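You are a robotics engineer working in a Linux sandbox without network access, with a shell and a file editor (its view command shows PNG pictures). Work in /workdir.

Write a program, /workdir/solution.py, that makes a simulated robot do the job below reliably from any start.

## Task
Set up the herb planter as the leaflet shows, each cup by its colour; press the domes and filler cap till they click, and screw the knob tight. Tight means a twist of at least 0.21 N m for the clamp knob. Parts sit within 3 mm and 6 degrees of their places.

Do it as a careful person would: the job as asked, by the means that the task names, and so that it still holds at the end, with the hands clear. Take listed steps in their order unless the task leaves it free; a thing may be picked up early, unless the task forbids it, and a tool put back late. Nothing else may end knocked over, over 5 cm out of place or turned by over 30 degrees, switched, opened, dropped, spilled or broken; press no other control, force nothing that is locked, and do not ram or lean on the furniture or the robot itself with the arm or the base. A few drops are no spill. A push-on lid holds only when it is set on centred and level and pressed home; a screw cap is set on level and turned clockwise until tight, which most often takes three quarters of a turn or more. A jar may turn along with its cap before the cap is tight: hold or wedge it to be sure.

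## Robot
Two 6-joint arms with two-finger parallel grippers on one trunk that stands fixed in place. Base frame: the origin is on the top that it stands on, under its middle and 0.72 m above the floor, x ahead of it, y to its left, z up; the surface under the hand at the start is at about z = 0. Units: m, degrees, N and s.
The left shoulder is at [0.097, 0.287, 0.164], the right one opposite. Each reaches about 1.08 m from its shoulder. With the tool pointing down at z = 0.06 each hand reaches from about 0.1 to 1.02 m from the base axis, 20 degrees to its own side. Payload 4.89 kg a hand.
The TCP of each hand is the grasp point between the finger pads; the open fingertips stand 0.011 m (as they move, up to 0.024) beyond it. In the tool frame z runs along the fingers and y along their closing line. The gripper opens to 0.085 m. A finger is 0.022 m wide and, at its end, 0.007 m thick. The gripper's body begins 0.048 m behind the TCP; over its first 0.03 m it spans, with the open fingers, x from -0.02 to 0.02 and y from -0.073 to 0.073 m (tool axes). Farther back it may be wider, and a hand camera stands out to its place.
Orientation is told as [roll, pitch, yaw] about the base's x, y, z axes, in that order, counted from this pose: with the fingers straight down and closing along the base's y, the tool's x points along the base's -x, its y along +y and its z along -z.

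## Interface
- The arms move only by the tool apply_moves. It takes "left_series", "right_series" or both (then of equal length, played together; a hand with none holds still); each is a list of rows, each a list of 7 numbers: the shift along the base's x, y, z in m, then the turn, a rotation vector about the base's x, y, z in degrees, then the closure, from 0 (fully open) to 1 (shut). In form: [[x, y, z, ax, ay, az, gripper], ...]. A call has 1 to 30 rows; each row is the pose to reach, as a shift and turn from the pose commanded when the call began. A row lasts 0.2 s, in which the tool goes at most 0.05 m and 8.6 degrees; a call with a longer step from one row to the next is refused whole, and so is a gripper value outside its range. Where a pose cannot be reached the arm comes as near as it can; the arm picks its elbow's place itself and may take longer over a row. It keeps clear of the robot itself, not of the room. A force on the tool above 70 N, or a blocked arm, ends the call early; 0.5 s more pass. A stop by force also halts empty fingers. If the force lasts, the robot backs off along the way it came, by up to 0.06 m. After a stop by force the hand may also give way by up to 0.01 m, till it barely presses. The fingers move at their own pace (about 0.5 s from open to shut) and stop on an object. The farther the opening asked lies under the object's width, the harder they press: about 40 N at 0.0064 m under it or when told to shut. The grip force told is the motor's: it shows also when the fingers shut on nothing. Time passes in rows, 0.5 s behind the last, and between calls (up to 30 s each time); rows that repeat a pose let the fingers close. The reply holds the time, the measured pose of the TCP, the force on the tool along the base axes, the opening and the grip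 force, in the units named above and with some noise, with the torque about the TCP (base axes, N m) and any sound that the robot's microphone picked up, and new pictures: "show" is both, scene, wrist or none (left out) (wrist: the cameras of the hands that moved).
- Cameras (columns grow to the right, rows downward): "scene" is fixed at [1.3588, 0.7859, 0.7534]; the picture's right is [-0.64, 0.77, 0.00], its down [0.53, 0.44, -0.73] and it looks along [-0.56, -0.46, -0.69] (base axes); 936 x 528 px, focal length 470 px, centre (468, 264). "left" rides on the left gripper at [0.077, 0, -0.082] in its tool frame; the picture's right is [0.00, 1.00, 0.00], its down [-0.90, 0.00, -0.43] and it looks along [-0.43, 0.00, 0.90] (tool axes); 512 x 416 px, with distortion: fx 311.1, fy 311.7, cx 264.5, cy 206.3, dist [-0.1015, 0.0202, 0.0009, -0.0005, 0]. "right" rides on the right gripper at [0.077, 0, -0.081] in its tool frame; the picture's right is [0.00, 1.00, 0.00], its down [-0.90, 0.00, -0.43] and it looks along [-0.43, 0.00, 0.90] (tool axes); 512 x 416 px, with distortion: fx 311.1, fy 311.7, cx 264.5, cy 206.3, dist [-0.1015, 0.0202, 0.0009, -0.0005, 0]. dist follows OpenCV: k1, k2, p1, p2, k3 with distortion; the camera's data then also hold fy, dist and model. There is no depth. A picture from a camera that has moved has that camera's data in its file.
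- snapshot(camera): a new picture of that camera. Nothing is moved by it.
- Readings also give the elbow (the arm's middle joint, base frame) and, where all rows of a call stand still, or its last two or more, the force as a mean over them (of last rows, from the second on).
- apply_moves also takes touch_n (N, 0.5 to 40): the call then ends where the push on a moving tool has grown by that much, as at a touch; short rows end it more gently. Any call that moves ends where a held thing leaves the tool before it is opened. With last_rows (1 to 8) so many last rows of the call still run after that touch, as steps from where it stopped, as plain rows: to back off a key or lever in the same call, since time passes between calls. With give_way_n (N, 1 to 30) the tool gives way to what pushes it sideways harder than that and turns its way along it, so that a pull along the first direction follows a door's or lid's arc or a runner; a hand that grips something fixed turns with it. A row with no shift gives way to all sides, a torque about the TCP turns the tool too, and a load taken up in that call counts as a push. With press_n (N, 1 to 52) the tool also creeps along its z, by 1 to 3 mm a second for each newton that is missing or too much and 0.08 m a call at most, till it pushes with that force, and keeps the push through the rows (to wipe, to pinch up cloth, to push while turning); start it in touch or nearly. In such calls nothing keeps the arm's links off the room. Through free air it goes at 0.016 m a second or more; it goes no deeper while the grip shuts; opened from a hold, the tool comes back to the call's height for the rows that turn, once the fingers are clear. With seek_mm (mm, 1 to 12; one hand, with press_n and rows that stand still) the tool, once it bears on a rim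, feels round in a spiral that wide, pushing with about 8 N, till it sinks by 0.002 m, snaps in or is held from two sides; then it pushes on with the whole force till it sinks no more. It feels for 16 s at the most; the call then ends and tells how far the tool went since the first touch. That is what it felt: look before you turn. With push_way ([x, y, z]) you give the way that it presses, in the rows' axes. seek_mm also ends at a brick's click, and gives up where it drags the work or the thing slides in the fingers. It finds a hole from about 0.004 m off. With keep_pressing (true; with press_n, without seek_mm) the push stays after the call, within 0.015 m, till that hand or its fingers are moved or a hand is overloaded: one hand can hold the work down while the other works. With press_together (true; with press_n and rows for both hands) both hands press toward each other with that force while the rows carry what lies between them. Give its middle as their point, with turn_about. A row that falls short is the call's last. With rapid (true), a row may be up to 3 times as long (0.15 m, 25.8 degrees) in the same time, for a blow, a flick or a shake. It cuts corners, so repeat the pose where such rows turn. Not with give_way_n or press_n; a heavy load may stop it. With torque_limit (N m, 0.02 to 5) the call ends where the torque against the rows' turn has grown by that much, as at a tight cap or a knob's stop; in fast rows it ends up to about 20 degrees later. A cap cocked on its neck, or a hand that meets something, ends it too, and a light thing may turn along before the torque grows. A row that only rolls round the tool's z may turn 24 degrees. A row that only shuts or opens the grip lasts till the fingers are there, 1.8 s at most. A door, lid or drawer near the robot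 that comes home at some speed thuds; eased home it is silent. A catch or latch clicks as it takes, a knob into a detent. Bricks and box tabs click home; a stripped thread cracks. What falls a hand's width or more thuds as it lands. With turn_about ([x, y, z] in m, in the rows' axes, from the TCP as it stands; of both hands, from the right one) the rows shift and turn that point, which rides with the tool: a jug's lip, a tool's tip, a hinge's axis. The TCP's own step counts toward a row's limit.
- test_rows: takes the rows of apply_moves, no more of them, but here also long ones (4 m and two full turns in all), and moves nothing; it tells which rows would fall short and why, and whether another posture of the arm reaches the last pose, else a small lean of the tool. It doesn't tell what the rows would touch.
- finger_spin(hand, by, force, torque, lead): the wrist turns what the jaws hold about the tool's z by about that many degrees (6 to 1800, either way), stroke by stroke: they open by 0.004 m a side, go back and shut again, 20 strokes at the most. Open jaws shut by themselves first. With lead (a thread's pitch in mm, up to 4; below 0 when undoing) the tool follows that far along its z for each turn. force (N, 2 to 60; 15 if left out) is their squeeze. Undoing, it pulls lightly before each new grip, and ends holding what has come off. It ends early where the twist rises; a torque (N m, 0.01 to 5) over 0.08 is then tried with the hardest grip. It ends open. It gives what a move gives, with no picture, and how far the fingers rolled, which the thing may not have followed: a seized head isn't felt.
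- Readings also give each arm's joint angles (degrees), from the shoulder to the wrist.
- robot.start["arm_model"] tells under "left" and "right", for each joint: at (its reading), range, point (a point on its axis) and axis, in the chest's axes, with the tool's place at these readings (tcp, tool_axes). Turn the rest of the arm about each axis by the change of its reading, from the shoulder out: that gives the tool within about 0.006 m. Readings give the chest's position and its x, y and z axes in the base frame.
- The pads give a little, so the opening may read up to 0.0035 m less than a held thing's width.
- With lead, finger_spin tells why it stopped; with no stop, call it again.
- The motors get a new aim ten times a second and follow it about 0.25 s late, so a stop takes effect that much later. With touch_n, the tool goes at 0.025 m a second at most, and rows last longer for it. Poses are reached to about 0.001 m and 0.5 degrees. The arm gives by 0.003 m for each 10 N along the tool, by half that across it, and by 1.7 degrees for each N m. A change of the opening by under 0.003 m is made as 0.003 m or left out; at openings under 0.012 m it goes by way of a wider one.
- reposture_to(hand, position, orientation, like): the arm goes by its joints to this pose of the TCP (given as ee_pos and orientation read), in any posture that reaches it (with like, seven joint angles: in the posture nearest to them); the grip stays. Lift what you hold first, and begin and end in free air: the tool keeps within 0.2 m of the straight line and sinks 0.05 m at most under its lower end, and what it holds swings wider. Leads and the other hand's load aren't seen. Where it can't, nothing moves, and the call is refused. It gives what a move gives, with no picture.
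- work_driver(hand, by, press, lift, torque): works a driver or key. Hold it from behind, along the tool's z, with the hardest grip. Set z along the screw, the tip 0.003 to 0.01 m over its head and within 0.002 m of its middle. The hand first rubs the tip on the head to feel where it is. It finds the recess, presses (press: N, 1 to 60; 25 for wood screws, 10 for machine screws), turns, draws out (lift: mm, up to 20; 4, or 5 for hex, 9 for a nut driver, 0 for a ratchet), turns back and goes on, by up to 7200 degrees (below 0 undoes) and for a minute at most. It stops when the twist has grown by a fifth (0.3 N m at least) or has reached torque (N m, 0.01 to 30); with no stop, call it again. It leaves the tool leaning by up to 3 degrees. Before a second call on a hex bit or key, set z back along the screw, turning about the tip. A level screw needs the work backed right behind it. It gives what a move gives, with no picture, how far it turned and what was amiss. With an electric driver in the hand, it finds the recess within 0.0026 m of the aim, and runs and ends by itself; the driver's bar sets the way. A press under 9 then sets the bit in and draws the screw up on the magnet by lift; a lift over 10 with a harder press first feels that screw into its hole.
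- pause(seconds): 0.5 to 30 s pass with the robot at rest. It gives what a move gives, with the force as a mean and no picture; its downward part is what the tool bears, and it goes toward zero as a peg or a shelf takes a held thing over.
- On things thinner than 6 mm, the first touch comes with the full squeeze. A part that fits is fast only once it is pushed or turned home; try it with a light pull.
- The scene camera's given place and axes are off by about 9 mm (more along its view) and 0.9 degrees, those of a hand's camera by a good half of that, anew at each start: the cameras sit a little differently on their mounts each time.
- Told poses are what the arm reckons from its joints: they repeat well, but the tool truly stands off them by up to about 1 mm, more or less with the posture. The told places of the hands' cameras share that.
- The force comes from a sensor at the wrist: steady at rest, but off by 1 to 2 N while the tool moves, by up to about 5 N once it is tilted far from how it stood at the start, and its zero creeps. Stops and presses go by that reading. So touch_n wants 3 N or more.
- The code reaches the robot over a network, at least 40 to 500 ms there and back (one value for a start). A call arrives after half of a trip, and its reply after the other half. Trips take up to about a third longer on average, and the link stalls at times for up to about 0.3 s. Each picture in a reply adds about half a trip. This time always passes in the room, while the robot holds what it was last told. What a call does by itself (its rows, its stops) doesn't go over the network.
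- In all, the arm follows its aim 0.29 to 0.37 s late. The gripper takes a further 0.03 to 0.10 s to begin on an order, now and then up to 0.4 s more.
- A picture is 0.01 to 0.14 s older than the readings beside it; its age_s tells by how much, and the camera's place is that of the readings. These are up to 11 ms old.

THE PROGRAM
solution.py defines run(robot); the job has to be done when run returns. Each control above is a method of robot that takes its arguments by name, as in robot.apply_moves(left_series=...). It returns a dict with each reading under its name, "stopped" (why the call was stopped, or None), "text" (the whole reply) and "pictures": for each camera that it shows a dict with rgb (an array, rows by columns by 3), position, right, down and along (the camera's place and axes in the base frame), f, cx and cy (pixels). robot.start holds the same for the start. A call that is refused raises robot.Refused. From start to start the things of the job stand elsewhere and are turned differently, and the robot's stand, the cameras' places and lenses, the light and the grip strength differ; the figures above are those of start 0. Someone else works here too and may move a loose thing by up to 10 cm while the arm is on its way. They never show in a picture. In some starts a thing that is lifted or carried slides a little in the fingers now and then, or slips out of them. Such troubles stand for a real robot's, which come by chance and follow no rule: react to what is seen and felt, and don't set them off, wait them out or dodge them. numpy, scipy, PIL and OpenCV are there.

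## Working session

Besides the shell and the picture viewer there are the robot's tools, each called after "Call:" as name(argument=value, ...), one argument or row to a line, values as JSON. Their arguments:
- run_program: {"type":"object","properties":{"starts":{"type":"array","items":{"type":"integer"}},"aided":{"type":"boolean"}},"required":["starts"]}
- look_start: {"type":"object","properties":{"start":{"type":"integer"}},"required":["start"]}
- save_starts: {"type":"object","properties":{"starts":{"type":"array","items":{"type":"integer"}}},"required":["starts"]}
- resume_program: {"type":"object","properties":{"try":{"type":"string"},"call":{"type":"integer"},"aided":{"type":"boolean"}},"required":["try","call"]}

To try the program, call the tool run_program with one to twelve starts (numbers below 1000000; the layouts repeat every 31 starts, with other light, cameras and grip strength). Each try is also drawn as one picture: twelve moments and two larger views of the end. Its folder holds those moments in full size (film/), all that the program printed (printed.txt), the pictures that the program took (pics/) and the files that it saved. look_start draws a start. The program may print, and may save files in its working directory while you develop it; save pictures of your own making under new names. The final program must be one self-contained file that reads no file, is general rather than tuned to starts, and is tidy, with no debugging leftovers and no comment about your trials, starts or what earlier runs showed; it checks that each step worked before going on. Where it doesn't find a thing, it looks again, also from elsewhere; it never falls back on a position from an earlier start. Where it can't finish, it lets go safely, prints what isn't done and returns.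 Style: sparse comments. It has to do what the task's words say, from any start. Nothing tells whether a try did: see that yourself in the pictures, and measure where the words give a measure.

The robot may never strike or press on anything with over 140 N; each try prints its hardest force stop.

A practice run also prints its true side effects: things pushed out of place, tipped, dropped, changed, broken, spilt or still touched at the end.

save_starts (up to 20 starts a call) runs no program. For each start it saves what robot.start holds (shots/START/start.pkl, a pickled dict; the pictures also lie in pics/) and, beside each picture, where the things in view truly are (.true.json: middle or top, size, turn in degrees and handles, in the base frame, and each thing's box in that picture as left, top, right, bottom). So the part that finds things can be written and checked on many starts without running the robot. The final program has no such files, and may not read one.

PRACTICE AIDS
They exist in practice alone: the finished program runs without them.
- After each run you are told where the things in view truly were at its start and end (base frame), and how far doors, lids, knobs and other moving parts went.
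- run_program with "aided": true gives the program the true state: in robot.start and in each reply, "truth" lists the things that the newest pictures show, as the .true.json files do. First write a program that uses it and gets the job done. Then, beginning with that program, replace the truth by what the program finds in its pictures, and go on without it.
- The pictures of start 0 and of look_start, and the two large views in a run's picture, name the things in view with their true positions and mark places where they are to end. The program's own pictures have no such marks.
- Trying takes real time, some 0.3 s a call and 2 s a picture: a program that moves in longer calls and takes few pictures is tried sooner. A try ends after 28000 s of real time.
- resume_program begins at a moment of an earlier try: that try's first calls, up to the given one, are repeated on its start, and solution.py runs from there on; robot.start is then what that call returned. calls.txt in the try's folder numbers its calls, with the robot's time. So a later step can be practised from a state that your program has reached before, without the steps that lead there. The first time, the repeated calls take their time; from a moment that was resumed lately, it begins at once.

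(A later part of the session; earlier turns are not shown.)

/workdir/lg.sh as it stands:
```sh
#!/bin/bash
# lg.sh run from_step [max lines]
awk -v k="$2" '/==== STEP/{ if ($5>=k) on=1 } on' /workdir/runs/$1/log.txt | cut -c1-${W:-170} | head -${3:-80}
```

Call:
run_program(
  starts=[210,211,212,213,214,215,216,217,219,222,231,236],
)

```text
start 210: the program ran to its end; ended at 1119 s after 499 calls; force stops 0; side effects: none; picture: runs/021_start210/film.png
truly, at the start (base frame, m): planter tank middle [0.508, 0.41, 0.04], turned 43.0 degrees; water pump middle [0.575, 0.216, 0.029], turned 53.0 degrees; planter deck middle [0.24, 0.195, 0.021], turned -127.0 degrees; purple pod cup middle [0.817, 0.595, 0.036], turned 45.0 degrees; seed pellet middle [0.834, 0.777, 0.031], turned 21.0 degrees; yellow pod cup middle [0.748, 0.474, 0.036], turned 164.0 degrees; seed pellet middle [0.824, 0.494, 0.039], turned 45.0 degrees; orange pod cup middle [0.985, 0.676, 0.028], turned -170.0 degrees; seed pellet middle [0.871, 0.541, 0.039], turned 45.0 degrees; blue pod cup middle [0.77, 0.548, 0.036], turned 45.0 degrees; seed pellet middle [0.94, 0.43, 0.031], turned 26.0 degrees; level stick middle [0.726, 0.389, 0.007], turned -70.0 degrees; lamp post middle [0.463, 0.153, 0.108], turned 51.0 degrees; grow lamp middle [0.43, 0.04, 0.017], turned 51.0 degrees; clear dome middle [0.613, 0.306, 0.018], turned -102.0 degrees; clear dome middle [0.758, 0.723, 0.022], turned 0.0 degrees
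truly, at the end (base frame, m): planter tank middle [0.508, 0.41, 0.04], turned 43.0 degrees; planter deck middle [0.52, 0.399, 0.087], turned 43.0 degrees; purple pod cup middle [0.477, 0.316, 0.065], turned -33.0 degrees; seed pellet middle [0.608, 0.436, 0.072], turned 12.0 degrees; yellow pod cup middle [0.607, 0.435, 0.065], turned 162.0 degrees; seed pellet middle [0.434, 0.363, 0.072], turned 44.0 degrees; orange pod cup middle [0.564, 0.482, 0.065], turned 171.0 degrees; seed pellet middle [0.564, 0.482, 0.072], turned 41.0 degrees; blue pod cup middle [0.434, 0.363, 0.065], turned 12.0 degrees; seed pellet middle [0.477, 0.316, 0.072], turned 24.0 degrees; level stick middle [0.525, 0.343, 0.061], turned -123.0 degrees; lamp post middle [0.462, 0.461, 0.12], turned 133.0 degrees; grow lamp middle [0.494, 0.424, 0.198], turned 41.0 degrees; clear dome middle [0.434, 0.363, 0.104], turned -89.0 degrees; clear dome middle [0.607, 0.435, 0.104], turned -17.0 degrees; clear dome middle [0.564, 0.482, 0.104], turned -105.0 degrees
Done.

start 211: the program ran to its end; ended at 1051 s after 507 calls; force stops 0; side effects: none; picture: runs/021_start211/film.png
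truly, at the start (base frame, m): planter tank middle [0.546, 0.349, 0.04], turned 41.0 degrees; water pump middle [0.711, 0.579, 0.029], turned 56.0 degrees; planter deck middle [0.265, 0.135, 0.023], turned 89.0 degrees; purple pod cup middle [0.888, 0.524, 0.036], turned 45.0 degrees; seed pellet middle [0.967, 0.647, 0.031], turned 159.0 degrees; yellow pod cup middle [0.794, 0.43, 0.036], turned 45.0 degrees; seed pellet middle [0.895, 0.423, 0.039], turned 45.0 degrees; orange pod cup middle [0.934, 0.57, 0.036], turned 45.0 degrees; seed pellet middle [0.941, 0.47, 0.039], turned 45.0 degrees; blue pod cup middle [0.841, 0.477, 0.036], turned 45.0 degrees; seed pellet middle [1.017, 0.614, 0.031], turned 19.0 degrees; level stick middle [0.804, 0.317, 0.007], turned -20.0 degrees; lamp post middle [0.499, 0.115, 0.108], turned 45.0 degrees; grow lamp middle [0.457, -0.061, 0.017], turned -178.0 degrees; clear dome middle [0.692, 0.175, 0.018], turned 82.0 degrees; clear dome middle [0.85, 0.629, 0.026], turned 150.0 degrees
truly, at the end (base frame, m): planter tank middle [0.546, 0.349, 0.04], turned 41.0 degrees; planter deck middle [0.557, 0.336, 0.087], turned 41.0 degrees; purple pod cup middle [0.512, 0.254, 0.065], turned 26.0 degrees; seed pellet middle [0.646, 0.371, 0.072], turned 147.0 degrees; yellow pod cup middle [0.646, 0.37, 0.065], turned 55.0 degrees; seed pellet middle [0.469, 0.302, 0.072], turned 37.0 degrees; orange pod cup middle [0.603, 0.418, 0.065], turned 41.0 degrees; seed pellet middle [0.603, 0.417, 0.072], turned 58.0 degrees; blue pod cup middle [0.47, 0.303, 0.065], turned 10.0 degrees; seed pellet middle [0.511, 0.254, 0.072], turned -11.0 degrees; level stick middle [0.56, 0.28, 0.061], turned -3.0 degrees; lamp post middle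 [0.501, 0.4, 0.12], turned 41.0 degrees; grow lamp middle [0.533, 0.364, 0.198], turned 40.0 degrees; clear dome middle [0.47, 0.303, 0.104], turned 92.0 degrees; clear dome middle [0.603, 0.418, 0.104], turned 159.0 degrees; clear dome middle [0.512, 0.254, 0.104], turned -14.0 degrees
Done.

start 212: the program ran to its end; ended at 1137 s after 497 calls; force stops 0; side effects: none; picture: runs/021_start212/film.png
truly, at the start (base frame, m): planter tank middle [0.494, 0.333, 0.04], turned 40.0 degrees; water pump middle [0.67, 0.464, 0.037], turned -168.0 degrees; planter deck middle [0.204, 0.096, 0.023], turned -131.0 degrees; purple pod cup middle [0.817, 0.524, 0.036], turned 45.0 degrees; seed pellet middle [0.644, 0.143, 0.031], turned 96.0 degrees; yellow pod cup middle [0.72, 0.387, 0.036], turned 37.0 degrees; seed pellet middle [0.824, 0.423, 0.039], turned 45.0 degrees; orange pod cup middle [0.825, 0.696, 0.028], turned 138.0 degrees; seed pellet middle [0.871, 0.47, 0.039], turned 45.0 degrees; blue pod cup middle [0.77, 0.477, 0.036], turned 45.0 degrees; seed pellet middle [0.806, 0.253, 0.031], turned 12.0 degrees; level stick middle [0.738, 0.263, 0.007], turned 47.0 degrees; lamp post middle [0.415, 0.098, 0.108], turned 52.0 degrees; grow lamp middle [0.384, -0.015, 0.017], turned 52.0 degrees; clear dome middle [0.668, 0.206, 0.018], turned 34.0 degrees; clear dome middle [0.559, 0.525, 0.018], turned -103.0 degrees
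truly, at the end (base frame, m): planter tank middle [0.494, 0.334, 0.04], turned 40.0 degrees; planter deck middle [0.506, 0.321, 0.087], turned 40.0 degrees; purple pod cup middle [0.458, 0.24, 0.065], turned 9.0 degrees; seed pellet middle [0.418, 0.289, 0.072], turned 99.0 degrees; yellow pod cup middle [0.594, 0.351, 0.065], turned 47.0 degrees; seed pellet middle [0.553, 0.4, 0.072], turned 40.0 degrees; orange pod cup middle [0.553, 0.4, 0.065], turned 115.0 degrees; seed pellet middle [0.458, 0.241, 0.072], turned 23.0 degrees; blue pod cup middle [0.417, 0.29, 0.065], turned 9.0 degrees; seed pellet middle [0.593, 0.351, 0.072], turned 20.0 degrees; level stick middle [0.508, 0.265, 0.061], turned -170.0 degrees; lamp post middle [0.45, 0.386, 0.12], turned 40.0 degrees; grow lamp middle [0.48, 0.348, 0.198], turned 38.0 degrees; clear dome middle [0.553, 0.4, 0.104], turned 33.0 degrees; clear dome middle [0.417, 0.29, 0.104], turned -138.0 degrees; clear dome middle [0.594, 0.351, 0.104], turned -140.0 degrees
Done.

start 213: the program ran to its end; ended at 1674 s after 957 calls; force stops 0; side effects: none; picture: runs/021_start213/film.png
truly, at the start (base frame, m): planter tank middle [0.572, 0.434, 0.04], turned 48.0 degrees; water pump middle [0.634, 0.302, 0.029], turned 141.0 degrees; planter deck middle [0.282, 0.162, 0.023], turned -125.0 degrees; purple pod cup middle [0.888, 0.594, 0.036], turned 45.0 degrees; seed pellet middle [0.734, 0.324, 0.031], turned -119.0 degrees; yellow pod cup middle [0.754, 0.406, 0.028], turned -81.0 degrees; seed pellet middle [0.895, 0.494, 0.039], turned 45.0 degrees; orange pod cup middle [0.934, 0.641, 0.036], turned 45.0 degrees; seed pellet middle [0.941, 0.541, 0.039], turned 45.0 degrees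; blue pod cup middle [0.841, 0.548, 0.036], turned 45.0 degrees; seed pellet middle [0.792, 0.523, 0.039], turned -65.0 degrees; level stick middle [0.918, 0.779, 0.007], turned -91.0 degrees; lamp post middle [0.496, 0.152, 0.108], turned 49.0 degrees; grow lamp middle [0.459, 0.041, 0.017], turned 49.0 degrees; clear dome middle [1.044, 0.611, 0.022], turned 170.0 degrees; clear dome middle [0.822, 0.314, 0.018], turned 1.0 degrees
truly, at the end (base frame, m): planter tank middle [0.572, 0.434, 0.04], turned 48.0 degrees; planter deck middle [0.584, 0.422, 0.087], turned 48.0 degrees; purple pod cup middle [0.549, 0.336, 0.065], turned 47.0 degrees; seed pellet middle [0.502, 0.38, 0.072], turned -99.0 degrees; yellow pod cup middle [0.667, 0.466, 0.065], turned -63.0 degrees; seed pellet middle [0.667, 0.466, 0.072], turned 54.0 degrees; orange pod cup middle [0.621, 0.509, 0.065], turned 46.0 degrees; seed pellet middle [0.549, 0.336, 0.072], turned 46.0 degrees; blue pod cup middle [0.501, 0.379, 0.065], turned -10.0 degrees; seed pellet middle [0.622, 0.509, 0.072], turned -59.0 degrees; level stick middle [0.595, 0.368, 0.061], turned -117.0 degrees; lamp post middle [0.521, 0.48, 0.12], turned 48.0 degrees; grow lamp middle [0.557, 0.447, 0.198], turned 47.0 degrees; clear dome middle [0.549, 0.336, 0.104], turned 174.0 degrees; clear dome middle [0.621, 0.509, 0.104], turned 4.0 degrees; clear dome middle [0.667, 0.466, 0.104], turned 38.0 degrees
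Done.

start 214: the program ran to its end; ended at 1484 s after 704 calls; force stops 0; side effects: none; picture: runs/021_start214/film.png
truly, at the start (base frame, m): planter tank middle [0.583, 0.365, 0.04], turned 53.0 degrees; water pump middle [0.758, 0.512, 0.037], turned 51.0 degrees; planter deck middle [0.328, 0.107, 0.023], turned -32.0 degrees; purple pod cup middle [0.888, 0.524, 0.036], turned 45.0 degrees; seed pellet middle [0.919, 0.38, 0.039], turned -133.0 degrees; yellow pod cup middle [0.794, 0.43, 0.036], turned 45.0 degrees; seed pellet middle [0.895, 0.423, 0.039], turned 45.0 degrees; orange pod cup middle [0.786, 0.737, 0.028], turned -59.0 degrees; seed pellet middle [0.941, 0.47, 0.039], turned 45.0 degrees; blue pod cup middle [0.841, 0.477, 0.036], turned 45.0 degrees; seed pellet middle [0.944, 0.75, 0.031], turned -66.0 degrees; level stick middle [0.871, 0.252, 0.007], turned -112.0 degrees; lamp post middle [0.534, 0.06, 0.108], turned 45.0 degrees; grow lamp middle [0.489, -0.048, 0.017], turned 45.0 degrees; clear dome middle [1.008, 0.358, 0.023], turned 23.0 degrees; clear dome middle [1.031, 0.455, 0.026], turned -111.0 degrees
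truly, at the end (base frame, m): planter tank middle [0.583, 0.365, 0.04], turned 53.0 degrees; planter deck middle [0.597, 0.355, 0.087], turned 53.0 degrees; purple pod cup middle [0.57, 0.266, 0.065], turned -22.0 degrees; seed pellet middle [0.625, 0.445, 0.072], turned -125.0 degrees; yellow pod cup middle [0.676, 0.406, 0.065], turned 19.0 degrees; seed pellet middle [0.519, 0.304, 0.072], turned 35.0 degrees; orange pod cup middle [0.625, 0.444, 0.065], turned -74.0 degrees; seed pellet middle [0.677, 0.407, 0.072], turned 49.0 degrees; blue pod cup middle [0.519, 0.304, 0.065], turned 22.0 degrees; seed pellet middle [0.57, 0.265, 0.072], turned -89.0 degrees; level stick middle [0.611, 0.302, 0.061], turned -142.0 degrees; lamp post middle [0.534, 0.06, 0.108], turned 45.0 degrees; grow lamp middle [0.489, -0.048, 0.017], turned 45.0 degrees; clear dome middle [0.676, 0.406, 0.104], turned 93.0 degrees; clear dome middle [0.57, 0.266, 0.104], turned -173.0 degrees; clear dome middle [0.519, 0.304, 0.104], turned -79.0 degrees
Not done: cap, post, lamp, knob

start 215: the program ran to its end; ended at 1242 s after 531 calls; force stops 0; side effects: none; picture: runs/021_start215/film.png
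truly, at the start (base frame, m): planter tank middle [0.579, 0.422, 0.04], turned 50.0 degrees; water pump middle [0.595, 0.211, 0.029], turned -9.0 degrees; planter deck middle [0.302, 0.092, 0.023], turned 42.0 degrees; purple pod cup middle [0.898, 0.612, 0.036], turned -35.0 degrees; seed pellet middle [0.802, 0.253, 0.031], turned 122.0 degrees; yellow pod cup middle [0.794, 0.501, 0.036], turned 45.0 degrees; seed pellet middle [0.895, 0.494, 0.039], turned 45.0 degrees; orange pod cup middle [0.858, 0.789, 0.028], turned 9.0 degrees; seed pellet middle [0.941, 0.541, 0.039], turned 45.0 degrees; blue pod cup middle [0.841, 0.548, 0.036], turned 45.0 degrees; seed pellet middle [0.934, 0.36, 0.031], turned -167.0 degrees; level stick middle [0.76, 0.379, 0.007], turned 135.0 degrees; lamp post middle [0.513, 0.146, 0.108], turned 51.0 degrees; grow lamp middle [0.48, 0.034, 0.017], turned 51.0 degrees; clear dome middle [0.81, 0.342, 0.018], turned 32.0 degrees; clear dome middle [1.074, 0.539, 0.026], turned -173.0 degrees
truly, at the end (base frame, m): planter tank middle [0.579, 0.422, 0.04], turned 50.0 degrees; planter deck middle [0.592, 0.411, 0.087], turned 50.0 degrees; purple pod cup middle [0.56, 0.324, 0.065], turned -106.0 degrees; seed pellet middle [0.512, 0.364, 0.072], turned 125.0 degrees; yellow pod cup middle [0.674, 0.457, 0.065], turned 48.0 degrees; seed pellet middle [0.624, 0.499, 0.072], turned 49.0 degrees; orange pod cup middle [0.624, 0.499, 0.065], turned -32.0 degrees; seed pellet middle [0.56, 0.323, 0.072], turned 27.0 degrees; blue pod cup middle [0.511, 0.364, 0.065], turned 20.0 degrees; seed pellet middle [0.675, 0.458, 0.072], turned -150.0 degrees; level stick middle [0.604, 0.356, 0.061], turned -130.0 degrees; lamp post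 middle [0.526, 0.466, 0.12], turned 50.0 degrees; grow lamp middle [0.563, 0.434, 0.198], turned 48.0 degrees; clear dome middle [0.511, 0.364, 0.104], turned 82.0 degrees; clear dome middle [0.56, 0.324, 0.104], turned -144.0 degrees; clear dome middle [0.624, 0.499, 0.104], turned 125.0 degrees
Done.

start 216: the program ran to its end; ended at 1281 s after 512 calls; force stops 0; side effects: none; picture: runs/021_start216/film.png
truly, at the start (base frame, m): planter tank middle [0.493, 0.339, 0.04], turned -137.0 degrees; water pump middle [0.927, 0.378, 0.037], turned 128.0 degrees; planter deck middle [0.281, 0.115, 0.023], turned 135.0 degrees; purple pod cup middle [0.817, 0.524, 0.036], turned 45.0 degrees; seed pellet middle [1.067, 0.583, 0.031], turned 176.0 degrees; yellow pod cup middle [0.693, 0.34, 0.028], turned 152.0 degrees; seed pellet middle [0.824, 0.423, 0.039], turned 45.0 degrees; orange pod cup middle [0.712, 0.636, 0.019], turned 78.0 degrees; seed pellet middle [0.871, 0.47, 0.039], turned 45.0 degrees; blue pod cup middle [0.77, 0.477, 0.036], turned 45.0 degrees; seed pellet middle [0.905, 0.691, 0.031], turned 57.0 degrees; level stick middle [0.772, 0.248, 0.007], turned 69.0 degrees; lamp post middle [0.462, 0.076, 0.108], turned 50.0 degrees; grow lamp middle [0.428, -0.036, 0.017], turned 50.0 degrees; clear dome middle [0.56, 0.19, 0.018], turned 4.0 degrees; clear dome middle [0.663, 0.149, 0.018], turned -114.0 degrees
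truly, at the end (base frame, m): planter tank middle [0.494, 0.339, 0.04], turned -137.0 degrees; planter deck middle [0.482, 0.352, 0.087], turned -137.0 degrees; purple pod cup middle [0.526, 0.435, 0.065], turned 28.0 degrees; seed pellet middle [0.526, 0.436, 0.072], turned -174.0 degrees; yellow pod cup middle [0.397, 0.314, 0.065], turned 150.0 degrees; seed pellet middle [0.568, 0.388, 0.072], turned 43.0 degrees; orange pod cup middle [0.441, 0.268, 0.065], turned 9.0 degrees; seed pellet middle [0.441, 0.268, 0.072], turned 39.0 degrees; blue pod cup middle [0.568, 0.388, 0.065], turned 43.0 degrees; seed pellet middle [0.398, 0.314, 0.072], turned 20.0 degrees; level stick middle [0.477, 0.407, 0.061], turned 162.0 degrees; lamp post middle [0.541, 0.289, 0.12], turned 43.0 degrees; grow lamp middle [0.508, 0.325, 0.198], turned -138.0 degrees; clear dome middle [0.568, 0.388, 0.104], turned 1.0 degrees; clear dome middle [0.441, 0.268, 0.104], turned -116.0 degrees; clear dome middle [0.526, 0.435, 0.104], turned 164.0 degrees
Done.

start 217: the program ran to its end; ended at 1236 s after 587 calls; force stops 0; side effects: none; picture: runs/021_start217/film.png
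truly, at the start (base frame, m): planter tank middle [0.583, 0.348, 0.04], turned 46.0 degrees; water pump middle [1.01, 0.69, 0.029], turned -10.0 degrees; planter deck middle [0.365, 0.098, 0.023], turned 52.0 degrees; purple pod cup middle [0.888, 0.524, 0.036], turned 45.0 degrees; seed pellet middle [0.893, 0.307, 0.039], turned 89.0 degrees; yellow pod cup middle [0.782, 0.444, 0.036], turned -34.0 degrees; seed pellet middle [0.895, 0.423, 0.039], turned 45.0 degrees; orange pod cup middle [1.055, 0.546, 0.018], turned -41.0 degrees; seed pellet middle [0.941, 0.47, 0.039], turned 45.0 degrees; blue pod cup middle [0.841, 0.477, 0.036], turned 45.0 degrees; seed pellet middle [0.884, 0.243, 0.031], turned -64.0 degrees; level stick middle [0.876, 0.707, 0.007], turned -39.0 degrees; lamp post middle [0.502, 0.103, 0.108], turned 52.0 degrees; grow lamp middle [0.471, -0.01, 0.017], turned 52.0 degrees; clear dome middle [0.801, 0.313, 0.018], turned 103.0 degrees; clear dome middle [1.128, 0.564, 0.018], turned -163.0 degrees
truly, at the end (base frame, m): planter tank middle [0.583, 0.347, 0.04], turned 46.0 degrees; planter deck middle [0.596, 0.336, 0.087], turned 46.0 degrees; purple pod cup middle [0.558, 0.25, 0.065], turned 30.0 degrees; seed pellet middle [0.635, 0.421, 0.072], turned 105.0 degrees; yellow pod cup middle [0.679, 0.376, 0.065], turned -34.0 degrees; seed pellet middle [0.513, 0.294, 0.072], turned 45.0 degrees; orange pod cup middle [0.634, 0.421, 0.065], turned 74.0 degrees; seed pellet middle [0.558, 0.25, 0.072], turned 31.0 degrees; blue pod cup middle [0.512, 0.295, 0.065], turned 15.0 degrees; seed pellet middle [0.68, 0.377, 0.072], turned -48.0 degrees; level stick middle [0.604, 0.281, 0.061], turned -119.0 degrees; lamp post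 middle [0.534, 0.396, 0.12], turned 136.0 degrees; grow lamp middle [0.569, 0.362, 0.198], turned 45.0 degrees; clear dome middle [0.634, 0.421, 0.104], turned 120.0 degrees; clear dome middle [0.558, 0.25, 0.104], turned 53.0 degrees; clear dome middle [0.512, 0.295, 0.104], turned 68.0 degrees
Done.

start 219: the program ran to its end; ended at 1092 s after 519 calls; force stops 0; side effects: none; picture: runs/021_start219/film.png
truly, at the start (base frame, m): planter tank middle [0.501, 0.412, 0.04], turned 45.0 degrees; water pump middle [0.692, 0.523, 0.037], turned 25.0 degrees; planter deck middle [0.214, 0.189, 0.022], turned -142.0 degrees; purple pod cup middle [0.817, 0.595, 0.036], turned 45.0 degrees; seed pellet middle [0.745, 0.26, 0.031], turned -49.0 degrees; yellow pod cup middle [0.69, 0.417, 0.028], turned -136.0 degrees; seed pellet middle [0.824, 0.494, 0.039], turned 45.0 degrees; orange pod cup middle [0.864, 0.641, 0.036], turned 45.0 degrees; seed pellet middle [0.871, 0.541, 0.039], turned 45.0 degrees; blue pod cup middle [0.77, 0.548, 0.036], turned 45.0 degrees; seed pellet middle [0.817, 0.318, 0.031], turned 130.0 degrees; level stick middle [0.942, 0.444, 0.012], turned 45.0 degrees; lamp post middle [0.444, 0.158, 0.108], turned 46.0 degrees; grow lamp middle [0.403, 0.049, 0.017], turned 46.0 degrees; clear dome middle [1.056, 0.598, 0.018], turned 108.0 degrees; clear dome middle [0.567, 0.211, 0.018], turned 89.0 degrees
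truly, at the end (base frame, m): planter tank middle [0.501, 0.412, 0.04], turned 45.0 degrees; planter deck middle [0.513, 0.399, 0.087], turned 44.0 degrees; purple pod cup middle [0.472, 0.314, 0.065], turned 43.0 degrees; seed pellet middle [0.428, 0.362, 0.072], turned -36.0 degrees; yellow pod cup middle [0.599, 0.438, 0.065], turned -121.0 degrees; seed pellet middle [0.599, 0.437, 0.072], turned 37.0 degrees; orange pod cup middle [0.553, 0.484, 0.065], turned 44.0 degrees; seed pellet middle [0.472, 0.315, 0.072], turned 25.0 degrees; blue pod cup middle [0.428, 0.361, 0.065], turned 16.0 degrees; seed pellet middle [0.554, 0.483, 0.072], turned 145.0 degrees; level stick middle [0.519, 0.344, 0.061], turned -166.0 degrees; lamp post middle [0.454, 0.461, 0.12], turned 45.0 degrees; grow lamp middle [0.488, 0.427, 0.198], turned 43.0 degrees; clear dome middle [0.599, 0.438, 0.104], turned 107.0 degrees; clear dome middle [0.428, 0.361, 0.104], turned 89.0 degrees; clear dome middle [0.472, 0.314, 0.104], turned 40.0 degrees
Done.

start 222: the program ran to its end; ended at 1268 s after 705 calls; force stops 0; side effects: none; picture: runs/021_start222/film.png
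truly, at the start (base frame, m): planter tank middle [0.531, 0.311, 0.04], turned 44.0 degrees; water pump middle [0.95, 0.68, 0.029], turned 143.0 degrees; planter deck middle [0.267, 0.088, 0.023], turned -35.0 degrees; purple pod cup middle [0.852, 0.488, 0.036], turned 45.0 degrees; seed pellet middle [0.787, 0.368, 0.039], turned -15.0 degrees; yellow pod cup middle [0.695, 0.283, 0.028], turned -39.0 degrees; seed pellet middle [0.859, 0.388, 0.039], turned 45.0 degrees; orange pod cup middle [0.899, 0.535, 0.036], turned 45.0 degrees; seed pellet middle [0.906, 0.435, 0.039], turned 45.0 degrees; blue pod cup middle [0.805, 0.442, 0.036], turned 45.0 degrees; seed pellet middle [0.945, 0.297, 0.031], turned 0.0 degrees; level stick middle [0.974, 0.334, 0.012], turned 173.0 degrees; lamp post middle [0.471, 0.051, 0.108], turned 47.0 degrees; grow lamp middle [0.486, -0.075, 0.022], turned 42.0 degrees; clear dome middle [0.834, 0.258, 0.024], turned -60.0 degrees; clear dome middle [0.75, 0.235, 0.018], turned 153.0 degrees
truly, at the end (base frame, m): planter tank middle [0.531, 0.311, 0.04], turned 44.0 degrees; water pump middle [0.511, 0.293, 0.035], turned 44.0 degrees; planter deck middle [0.543, 0.298, 0.087], turned 44.0 degrees; purple pod cup middle [0.503, 0.214, 0.065], turned 0.0 degrees; seed pellet middle [0.458, 0.259, 0.072], turned -16.0 degrees; yellow pod cup middle [0.629, 0.336, 0.065], turned -10.0 degrees; seed pellet middle [0.585, 0.381, 0.072], turned 59.0 degrees; orange pod cup middle [0.584, 0.382, 0.065], turned 45.0 degrees; seed pellet middle [0.629, 0.336, 0.072], turned 43.0 degrees; blue pod cup middle [0.458, 0.26, 0.065], turned 44.0 degrees; seed pellet middle [0.502, 0.214, 0.072], turned -2.0 degrees; level stick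 middle [0.549, 0.243, 0.061], turned -155.0 degrees; lamp post middle [0.471, 0.051, 0.108], turned 47.0 degrees; grow lamp middle [0.486, -0.075, 0.022], turned 42.0 degrees; clear dome middle [0.584, 0.382, 0.104], turned -46.0 degrees; clear dome middle [0.458, 0.26, 0.104], turned -178.0 degrees
Not done: cap, post, lamp, knob

start 231: the program ran to its end; ended at 1315 s after 580 calls; force stops 0; side effects: none; picture: runs/021_start231/film.png
truly, at the start (base frame, m): planter tank middle [0.492, 0.42, 0.04], turned 45.0 degrees; water pump middle [0.514, 0.233, 0.029], turned 34.0 degrees; planter deck middle [0.242, 0.155, 0.023], turned -167.0 degrees; purple pod cup middle [0.817, 0.595, 0.036], turned 45.0 degrees; seed pellet middle [0.721, 0.366, 0.031], turned 32.0 degrees; yellow pod cup middle [0.673, 0.438, 0.018], turned -54.0 degrees; seed pellet middle [0.824, 0.494, 0.039], turned 45.0 degrees; orange pod cup middle [0.639, 0.778, 0.028], turned 148.0 degrees; seed pellet middle [0.871, 0.541, 0.039], turned 45.0 degrees; blue pod cup middle [0.77, 0.548, 0.036], turned 45.0 degrees; seed pellet middle [0.992, 0.507, 0.039], turned -23.0 degrees; level stick middle [0.679, 0.337, 0.007], turned 140.0 degrees; lamp post middle [0.453, 0.149, 0.108], turned 47.0 degrees; grow lamp middle [0.412, 0.039, 0.017], turned 47.0 degrees; clear dome middle [0.668, 0.713, 0.018], turned 145.0 degrees; clear dome middle [1.004, 0.603, 0.018], turned 9.0 degrees
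truly, at the end (base frame, m): planter tank middle [0.492, 0.42, 0.04], turned 45.0 degrees; planter deck middle [0.505, 0.409, 0.087], turned 45.0 degrees; purple pod cup middle [0.467, 0.324, 0.065], turned 31.0 degrees; seed pellet middle [0.42, 0.368, 0.072], turned 32.0 degrees; yellow pod cup middle [0.589, 0.449, 0.065], turned 17.0 degrees; seed pellet middle [0.544, 0.495, 0.072], turned 60.0 degrees; orange pod cup middle [0.544, 0.494, 0.065], turned 120.0 degrees; seed pellet middle [0.589, 0.449, 0.072], turned 45.0 degrees; blue pod cup middle [0.419, 0.368, 0.065], turned 26.0 degrees; seed pellet middle [0.467, 0.323, 0.072], turned -28.0 degrees; level stick middle [0.512, 0.354, 0.061], turned -136.0 degrees; lamp post middle [0.443, 0.469, 0.12], turned 135.0 degrees; grow lamp middle [0.477, 0.433, 0.198], turned 43.0 degrees; clear dome middle [0.419, 0.368, 0.104], turned 131.0 degrees; clear dome middle [0.467, 0.324, 0.104], turned 1.0 degrees; clear dome middle [0.544, 0.494, 0.104], turned 175.0 degrees
Done.

start 236: the program ran to its end; ended at 1490 s after 611 calls; force stops 0; side effects: none; picture: runs/021_start236/film.png
truly, at the start (base frame, m): planter tank middle [0.574, 0.356, 0.04], turned 48.0 degrees; water pump middle [0.927, 0.267, 0.033], turned -83.0 degrees; planter deck middle [0.305, 0.131, 0.023], turned -51.0 degrees; purple pod cup middle [0.888, 0.524, 0.036], turned 45.0 degrees; seed pellet middle [0.66, 0.212, 0.031], turned 121.0 degrees; yellow pod cup middle [0.695, 0.551, 0.018], turned 54.0 degrees; seed pellet middle [0.895, 0.423, 0.039], turned 45.0 degrees; orange pod cup middle [0.719, 0.767, 0.028], turned 70.0 degrees; seed pellet middle [0.941, 0.47, 0.039], turned 45.0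 degrees; blue pod cup middle [0.833, 0.451, 0.036], turned -135.0 degrees; seed pellet middle [1.067, 0.398, 0.031], turned 140.0 degrees; level stick middle [0.742, 0.395, 0.007], turned 53.0 degrees; lamp post middle [0.527, 0.07, 0.108], turned 36.0 degrees; grow lamp middle [0.674, 0.08, 0.013], turned 45.0 degrees; clear dome middle [0.707, 0.254, 0.018], turned 8.0 degrees; clear dome middle [1.124, 0.568, 0.018], turned -139.0 degrees
truly, at the end (base frame, m): planter tank middle [0.548, 0.315, 0.04], turned 21.0 degrees; planter deck middle [0.555, 0.3, 0.087], turned 21.0 degrees; purple pod cup middle [0.485, 0.239, 0.065], turned 51.0 degrees; seed pellet middle [0.461, 0.298, 0.072], turned 113.0 degrees; yellow pod cup middle [0.649, 0.301, 0.065], turned -175.0 degrees; seed pellet middle [0.625, 0.362, 0.072], turned 24.0 degrees; orange pod cup middle [0.625, 0.362, 0.065], turned 31.0 degrees; seed pellet middle [0.648, 0.302, 0.072], turned 14.0 degrees; blue pod cup middle [0.462, 0.298, 0.065], turned 142.0 degrees; seed pellet middle [0.485, 0.238, 0.072], turned 110.0 degrees; level stick middle [0.539, 0.247, 0.061], turned -174.0 degrees; lamp post middle [0.506, 0.064, 0.108], turned 42.0 degrees; grow lamp middle [0.67, 0.086, 0.013], turned 41.0 degrees; clear dome middle [0.462, 0.298, 0.104], turned -16.0 degrees; clear dome middle [0.485, 0.239, 0.104], turned 78.0 degrees; clear dome middle [0.625, 0.362, 0.104], turned 80.0 degrees
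Not done: cap, post, lamp, knob
```

```bash
cd /workdir; W=150 ./lg.sh 021_start214 15 48; echo; W=150 ./lg.sh 021_start222 15 40; echo; W=150 ./lg.sh 021_start236 14 70
```

```text
403 881s ==== STEP 15 cap cpu 66
405 885s sight cap [-0.3  0.4  0.1] tilt 90 score 0.84
407 888s sight cap [ 0.7 -0.3 -0. ] tilt 90 score 0.86
410 897s grip cap tilt 8 direct False w 27.5/27.8 [ 0.  -0.5  0.8] [-0.2 -0.3 -0.9] 39.0
411 899s resting [148]
413 903s hold cap [-0.2 -0.  -0.1] 0.1 0.75 [-0.2 -0.  -0.4] 1.4 0.81
415 908s stopped touch
415 908s aside cap [745.2 286.1  13.9] tilt 90 tool 8 [ 0.2  0.  -0.1]
419 915s sight cap [-1.2  1.3  0.1] tilt 90 score 0.77
421 918s sight cap [-0.   0.1  0. ] tilt 90 score 0.83
424 927s grip cap tilt 30 direct False w 27.5/27.8 [-0.3 -0.2  0.3] [-2.3 -1.7  1.5] 39.0
425 929s resting []
427 932s hold cap [-0.2  0.1  0. ] -0.1 0.69 [-0.6  0.5  0.6] -0.5 0.76
429 937s stopped touch
429 937s aside cap [744.4 287.8  13.6] tilt 90 tool 30 [-0.2 -0.1  0.3]
433 943s sight cap [ 0.1  0.5 -0. ] tilt 90 score 0.79
435 947s sight cap [-0.2 -0.   0. ] tilt 90 score 0.84
438 955s grip cap tilt 30 direct False w 27.5/27.8 [ 0.1 -0.2  0.1] [-2.1 -1.7  1.4] 38.9
439 956s resting []
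441 959s hold cap [0.  0.1 0.2] -0.1 0.68 [-0.6  0.4  1. ] -0.8 0.71
443 964s stopped touch
443 964s aside cap [744.  288.3  13.8] tilt 90 tool 30 [0.2 0.2 0.2]
447 971s sight cap [-0.2  0.4 -0. ] tilt 90 score 0.78
449 974s sight cap [-0.2  0.1  0. ] tilt 90 score 0.83
452 982s grip cap tilt 30 direct False w 27.5/27.8 [-0.4  0.3  0.2] [-1.9 -1.5  1.9] 38.4
453 984s resting []
455 987s hold cap [-0.1  0.1  0. ] -0.0 0.68 [-0.7  0.2  0.6] -0.9 0.71
457 992s stopped touch
457 992s aside cap [744.  289.2  13.7] tilt 90 tool 30 [ 0.1 -0.7  0.3]
461 998s sight cap [-0.2  0.6 -0.1] tilt 90 score 0.79
463 1002s sight cap [-0.  -0.1 -0. ] tilt 90 score 0.84
466 1010s grip cap tilt 30 direct False w 27.5/27.8 [-0.7  0.2 -0.2] [-2.7 -1.7  1. ] 38.6
467 1012s resting []
469 1015s hold cap [0.1 0.  0.2] -0.1 0.68 [-0.3  0.2  0.9] -0.3 0.72
471 1020s stopped touch
471 1020s aside cap [744.3 289.3  14.1] tilt 90 tool 30 [ 0.2  0.  -0.4]
475 1026s sight cap [-0.2  0.3  0.2] tilt 90 score 0.79
477 1030s sight cap [-0.2  0.2  0. ] tilt 90 score 0.84
480 1038s grip cap tilt 30 direct False w 28.1/27.8 [ 0.4 -0.2  0.4] [-1.2 -2.2  1.7] 38.6
481 1040s resting []
483 1043s hold cap [-0.1  0.   0.1] -0.1 0.69 [-0.7  0.1  1.1] -0.6 0.73
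485 1048s stopped touch
485 1048s aside cap [743.7 289.8  13.5] tilt 90 tool 30 [0.4 0.1 0.1]
489 1055s sight cap [ 0.5 -0.9  0.2] tilt 90 score 0.82
491 1058s sight cap [-0.1 -0.  -0. ] tilt 90 score 0.86
496 1070s grip cap tilt 30 direct False w 27.5/27.8 [0.3 0.6 0.2] [-1.7 -1.9  1.5] 39.0
497 1071s resting []
499 1074s hold cap [-0.   0.   0.1] -0.1 0.69 [-0.7 -0.   1. ] -0.6 0.74

429 789s ==== STEP 15 cap cpu 75
431 794s sight cap [-0.3 -0.2 -0. ] tilt 90 score 0.84
433 798s sight cap [0.  0.2 0. ] tilt 90 score 0.88
436 806s grip cap tilt 0 direct False w 27.1/27.8 [ 0.1 -0.1 -0.3] [-0.1  0.1  0.4] 40.0
437 807s resting [252, 249, 174, 265, 257, 265, 263, 268]
439 813s hold cap [-0.2  0.1 -0.2] 0.1 0.77 [-0.   0.1 -0.5] 0.9 0.80
441 817s stopped touch
441 817s aside cap [746.8 455.3  21.9] tilt 90 tool 0 [0.  0.4 0. ]
445 822s sight cap [-0.2 -0.4  0. ] tilt 90 score 0.83
447 826s sight cap [-0.1 -0.4  0. ] tilt 90 score 0.84
450 832s grip cap tilt 31 direct False w 28.1/27.8 [-0.1  0.2 -0.1] [-0.3  0.5  0.5] 39.7
451 834s resting []
453 836s hold cap [-0.2  0.2  0. ] -0.2 0.63 [-0.4  0.4  0.3] -1.1 0.69
455 840s stopped touch
455 840s aside cap [746.5 454.9  22.1] tilt 90 tool 31 [-0.1  0.3 -0.2]
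459 846s sight cap [0.4 0.  0.1] tilt 90 score 0.81
461 850s sight cap [-0.2 -0.1 -0. ] tilt 90 score 0.84
464 856s grip cap tilt 31 direct False w 28.1/27.8 [-0.5  0.2 -0.6] [-0.4  0.8  0.9] 39.7
465 858s resting []
467 860s hold cap [-0.   0.2  0.1] -0.1 0.61 [-1.1  0.2  1. ] -1.5 0.69
469 864s stopped touch
469 864s aside cap [747.  454.9  22.5] tilt 90 tool 31 [ 0.7 -0.5 -0.7]
473 870s sight cap [0.1 0.1 0.1] tilt 90 score 0.82
475 873s sight cap [-0.2 -0.1 -0. ] tilt 90 score 0.83
478 880s grip cap tilt 31 direct False w 27.7/27.8 [-0.8 -0.9  0.5] [-0.4  0.8  0.7] 40.1
479 882s resting []
481 884s hold cap [-0.3  0.1 -0.1] -0.1 0.67 [-0.6  0.3  0.3] -0.4 0.69
483 888s stopped touch
483 888s aside cap [748.4 454.4  21.3] tilt 90 tool 31 [-0.5 -0.2 -0.7]
487 894s sight cap [ 0.8 -0.9  1.3] tilt 90 score 0.82
489 897s sight cap [-0.5 -0.6 -0. ] tilt 90 score 0.80
492 904s grip cap tilt 31 direct False w 27.7/27.8 [-0.1 -0.5  0.2] [-0.3  0.6  1.2] 40.1
493 905s resting []
495 908s hold cap [-0.2  0.1  0.1] -0.2 0.65 [-0.4  0.3  0.3] -0.7 0.71
497 912s stopped touch
497 912s aside cap [748.3 452.8  21.6] tilt 90 tool 31 [ 0.4  0.4 -0.1]
501 918s sight cap [ 0.5 -0.2  0.4] tilt 90 score 0.82
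503 921s sight cap [-0.1 -0.3  0. ] tilt 90 score 0.85
506 928s grip cap tilt 31 direct False w 27.7/27.8 [-0.1 -0.6 -0. ] [-0.5  1.   3.2] 40.1
507 930s resting []

381 797s ==== STEP 14 stick cpu 60
383 803s sight stick [-0.5 -0.8 -0.1] tilt 84 score 0.90
385 811s sight stick [0.3 0.1 0. ] tilt 84 score 0.90
388 823s grip stick tilt 6 direct False w 7.6/8.0 [-0.5  0.9 -0.2] [-0.5  0.8  0.4] 38.6
389 824s resting [251, 254, 272, 232, 79]
391 833s hold stick [-0.1  0.1  0. ] -0.0 0.71 [-0.3  0.1  0.5] 0.1 0.74
393 838s stopped touch
393 838s aside stick [738.9 163.4   3.6] tilt 84 tool 6 [ 0.8  0.3 -0.1]
398 849s sight stick [-0.3  0.4  0.1] tilt 84 score 0.87
400 852s sight stick [-0.1 -0.1  0. ] tilt 84 score 0.90
402 859s stopped touch
409 870s MISHAP advance Mishap something is in the way of the stick 
412 876s sight stick [-0.4  0.2 -0. ] tilt 84 score 0.86
414 880s sight stick [ 0.  -0.1  0. ] tilt 84 score 0.90
416 886s stopped touch
423 898s MISHAP advance Mishap something is in the way of the stick 
426 905s sight stick [-0.4  0.2  0. ] tilt 84 score 0.86
428 910s sight stick [ 0.1 -0.1  0. ] tilt 84 score 0.90
431 920s stopped touch
438 932s MISHAP advance Mishap something is in the way of the stick 
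441 938s sight stick [ 0.1  0.1 -0. ] tilt 84 score 0.88
443 944s sight stick [-0.3 -0.1  0.1] tilt 84 score 0.87
447 955s grip stick tilt 2 direct False w 17.2/17.4 [ 0.4 -0.2 -0.8] [0.1 1.5 0.5] 38.5
448 957s resting [214, 255, 71]
450 962s hold stick [ 0.  -0.1 -0.1] 0.0 0.78 [ 0.1  0.1 -0.5] 0.4 0.79
452 967s stopped touch
452 967s aside stick [788.9 188.4   3.6] tilt 84 tool 1 [-0.2 -0.1  0.3]
456 973s sight stick [ 0.7  0.5 -0.4] tilt 84 score 0.90
458 976s sight stick [-0.3 -0.1  0.1] tilt 84 score 0.91
460 980s stopped touch
467 991s MISHAP advance Mishap something is in the way of the stick 
470 997s sight stick [ 0.   0.1 -0. ] tilt 84 score 0.90
472 1000s sight stick [-0.1 -0.1  0.1] tilt 84 score 0.92
474 1005s stopped touch
481 1016s MISHAP advance Mishap something is in the way of the stick 
484 1022s sight stick [-0.1  0.  -0. ] tilt 84 score 0.89
486 1028s sight stick [-0.2 -0.1  0.1] tilt 84 score 0.91
488 1034s stopped touch
495 1045s MISHAP advance Mishap something is in the way of the stick 
498 1052s sight stick [ 0.   0.1 -0.1] tilt 84 score 0.89
500 1057s sight stick [-0.2 -0.2  0.1] tilt 84 score 0.89
503 1067s grip stick tilt 2 direct False w 17.2/17.4 [-0.3  0.3 -0.3] [0.4 1.  0.2] 38.9
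504 1069s resting [252, 58]
506 1072s hold stick [ 0.1 -0.2 -0.1] 0.0 0.72 [ 0.2  0.  -0.5] 0.7 0.77
508 1077s stopped touch
508 1077s aside stick [738.9 163.4   3.6] tilt 84 tool 1 [ 0.2 -0.1 -0.1]
510 1080s ==== STEP 15 cap cpu 115
512 1084s sight cap [ 0.7 -0.4  0.1] tilt 0 score 0.83
514 1087s sight cap [-0.1  0.1  0. ] tilt 0 score 0.90
517 1095s grip cap tilt 8 direct True w 28.0/27.8 [-0.4  0.1  0.2] [0.1 1.3 0.6] 38.8
520 1102s hold cap [ 0.  -0.1  0. ] 0.0 0.29 [-0.2 -0.7 -0. ] -0.1 0.46
520 1102s hold search cap 41 [-4.6 -0.5 -1.4] -21.2 0.66
520 1102s anchor deck [ 0.7  1.1 -0. ] 0.80 0.12
520 1102s anchor tank [ 0.3 -0.1 -0. ] 0.44 0.08
520 1102s MISHAP advance Mishap the cap has slid in the fingers 
521 1104s stopped touch
526 1112s sight cap [  3.7  -5.6 -35.1] tilt 90 score 0.51
526 1112s track deck 0.10 [(array([-32.7, -44.5,   0. ]), 0, 0.8)]
526 1112s MISHAP advance NoWay  
527 1117s make_way None
529 1130s track cap 0.49 [(array([-0.6,  0. ,  0.3]), 18, 0.52)]
529 1130s sight cap [2.6 2.  0. ] tilt 90 score 0.49
529 1130s MISHAP advance NoWay  
530 1136s make_way None
532 1149s sight cap [ 0.1  0.1 -0. ] tilt 90 score 0.51
532 1149s MISHAP advance NoWay  
533 1155s make_way None
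535 1167s sight cap [-0.3  0.2 -1.9] tilt 0 score 0.51
535 1167s MISHAP advance NoWay  
536 1173s make_way None
```

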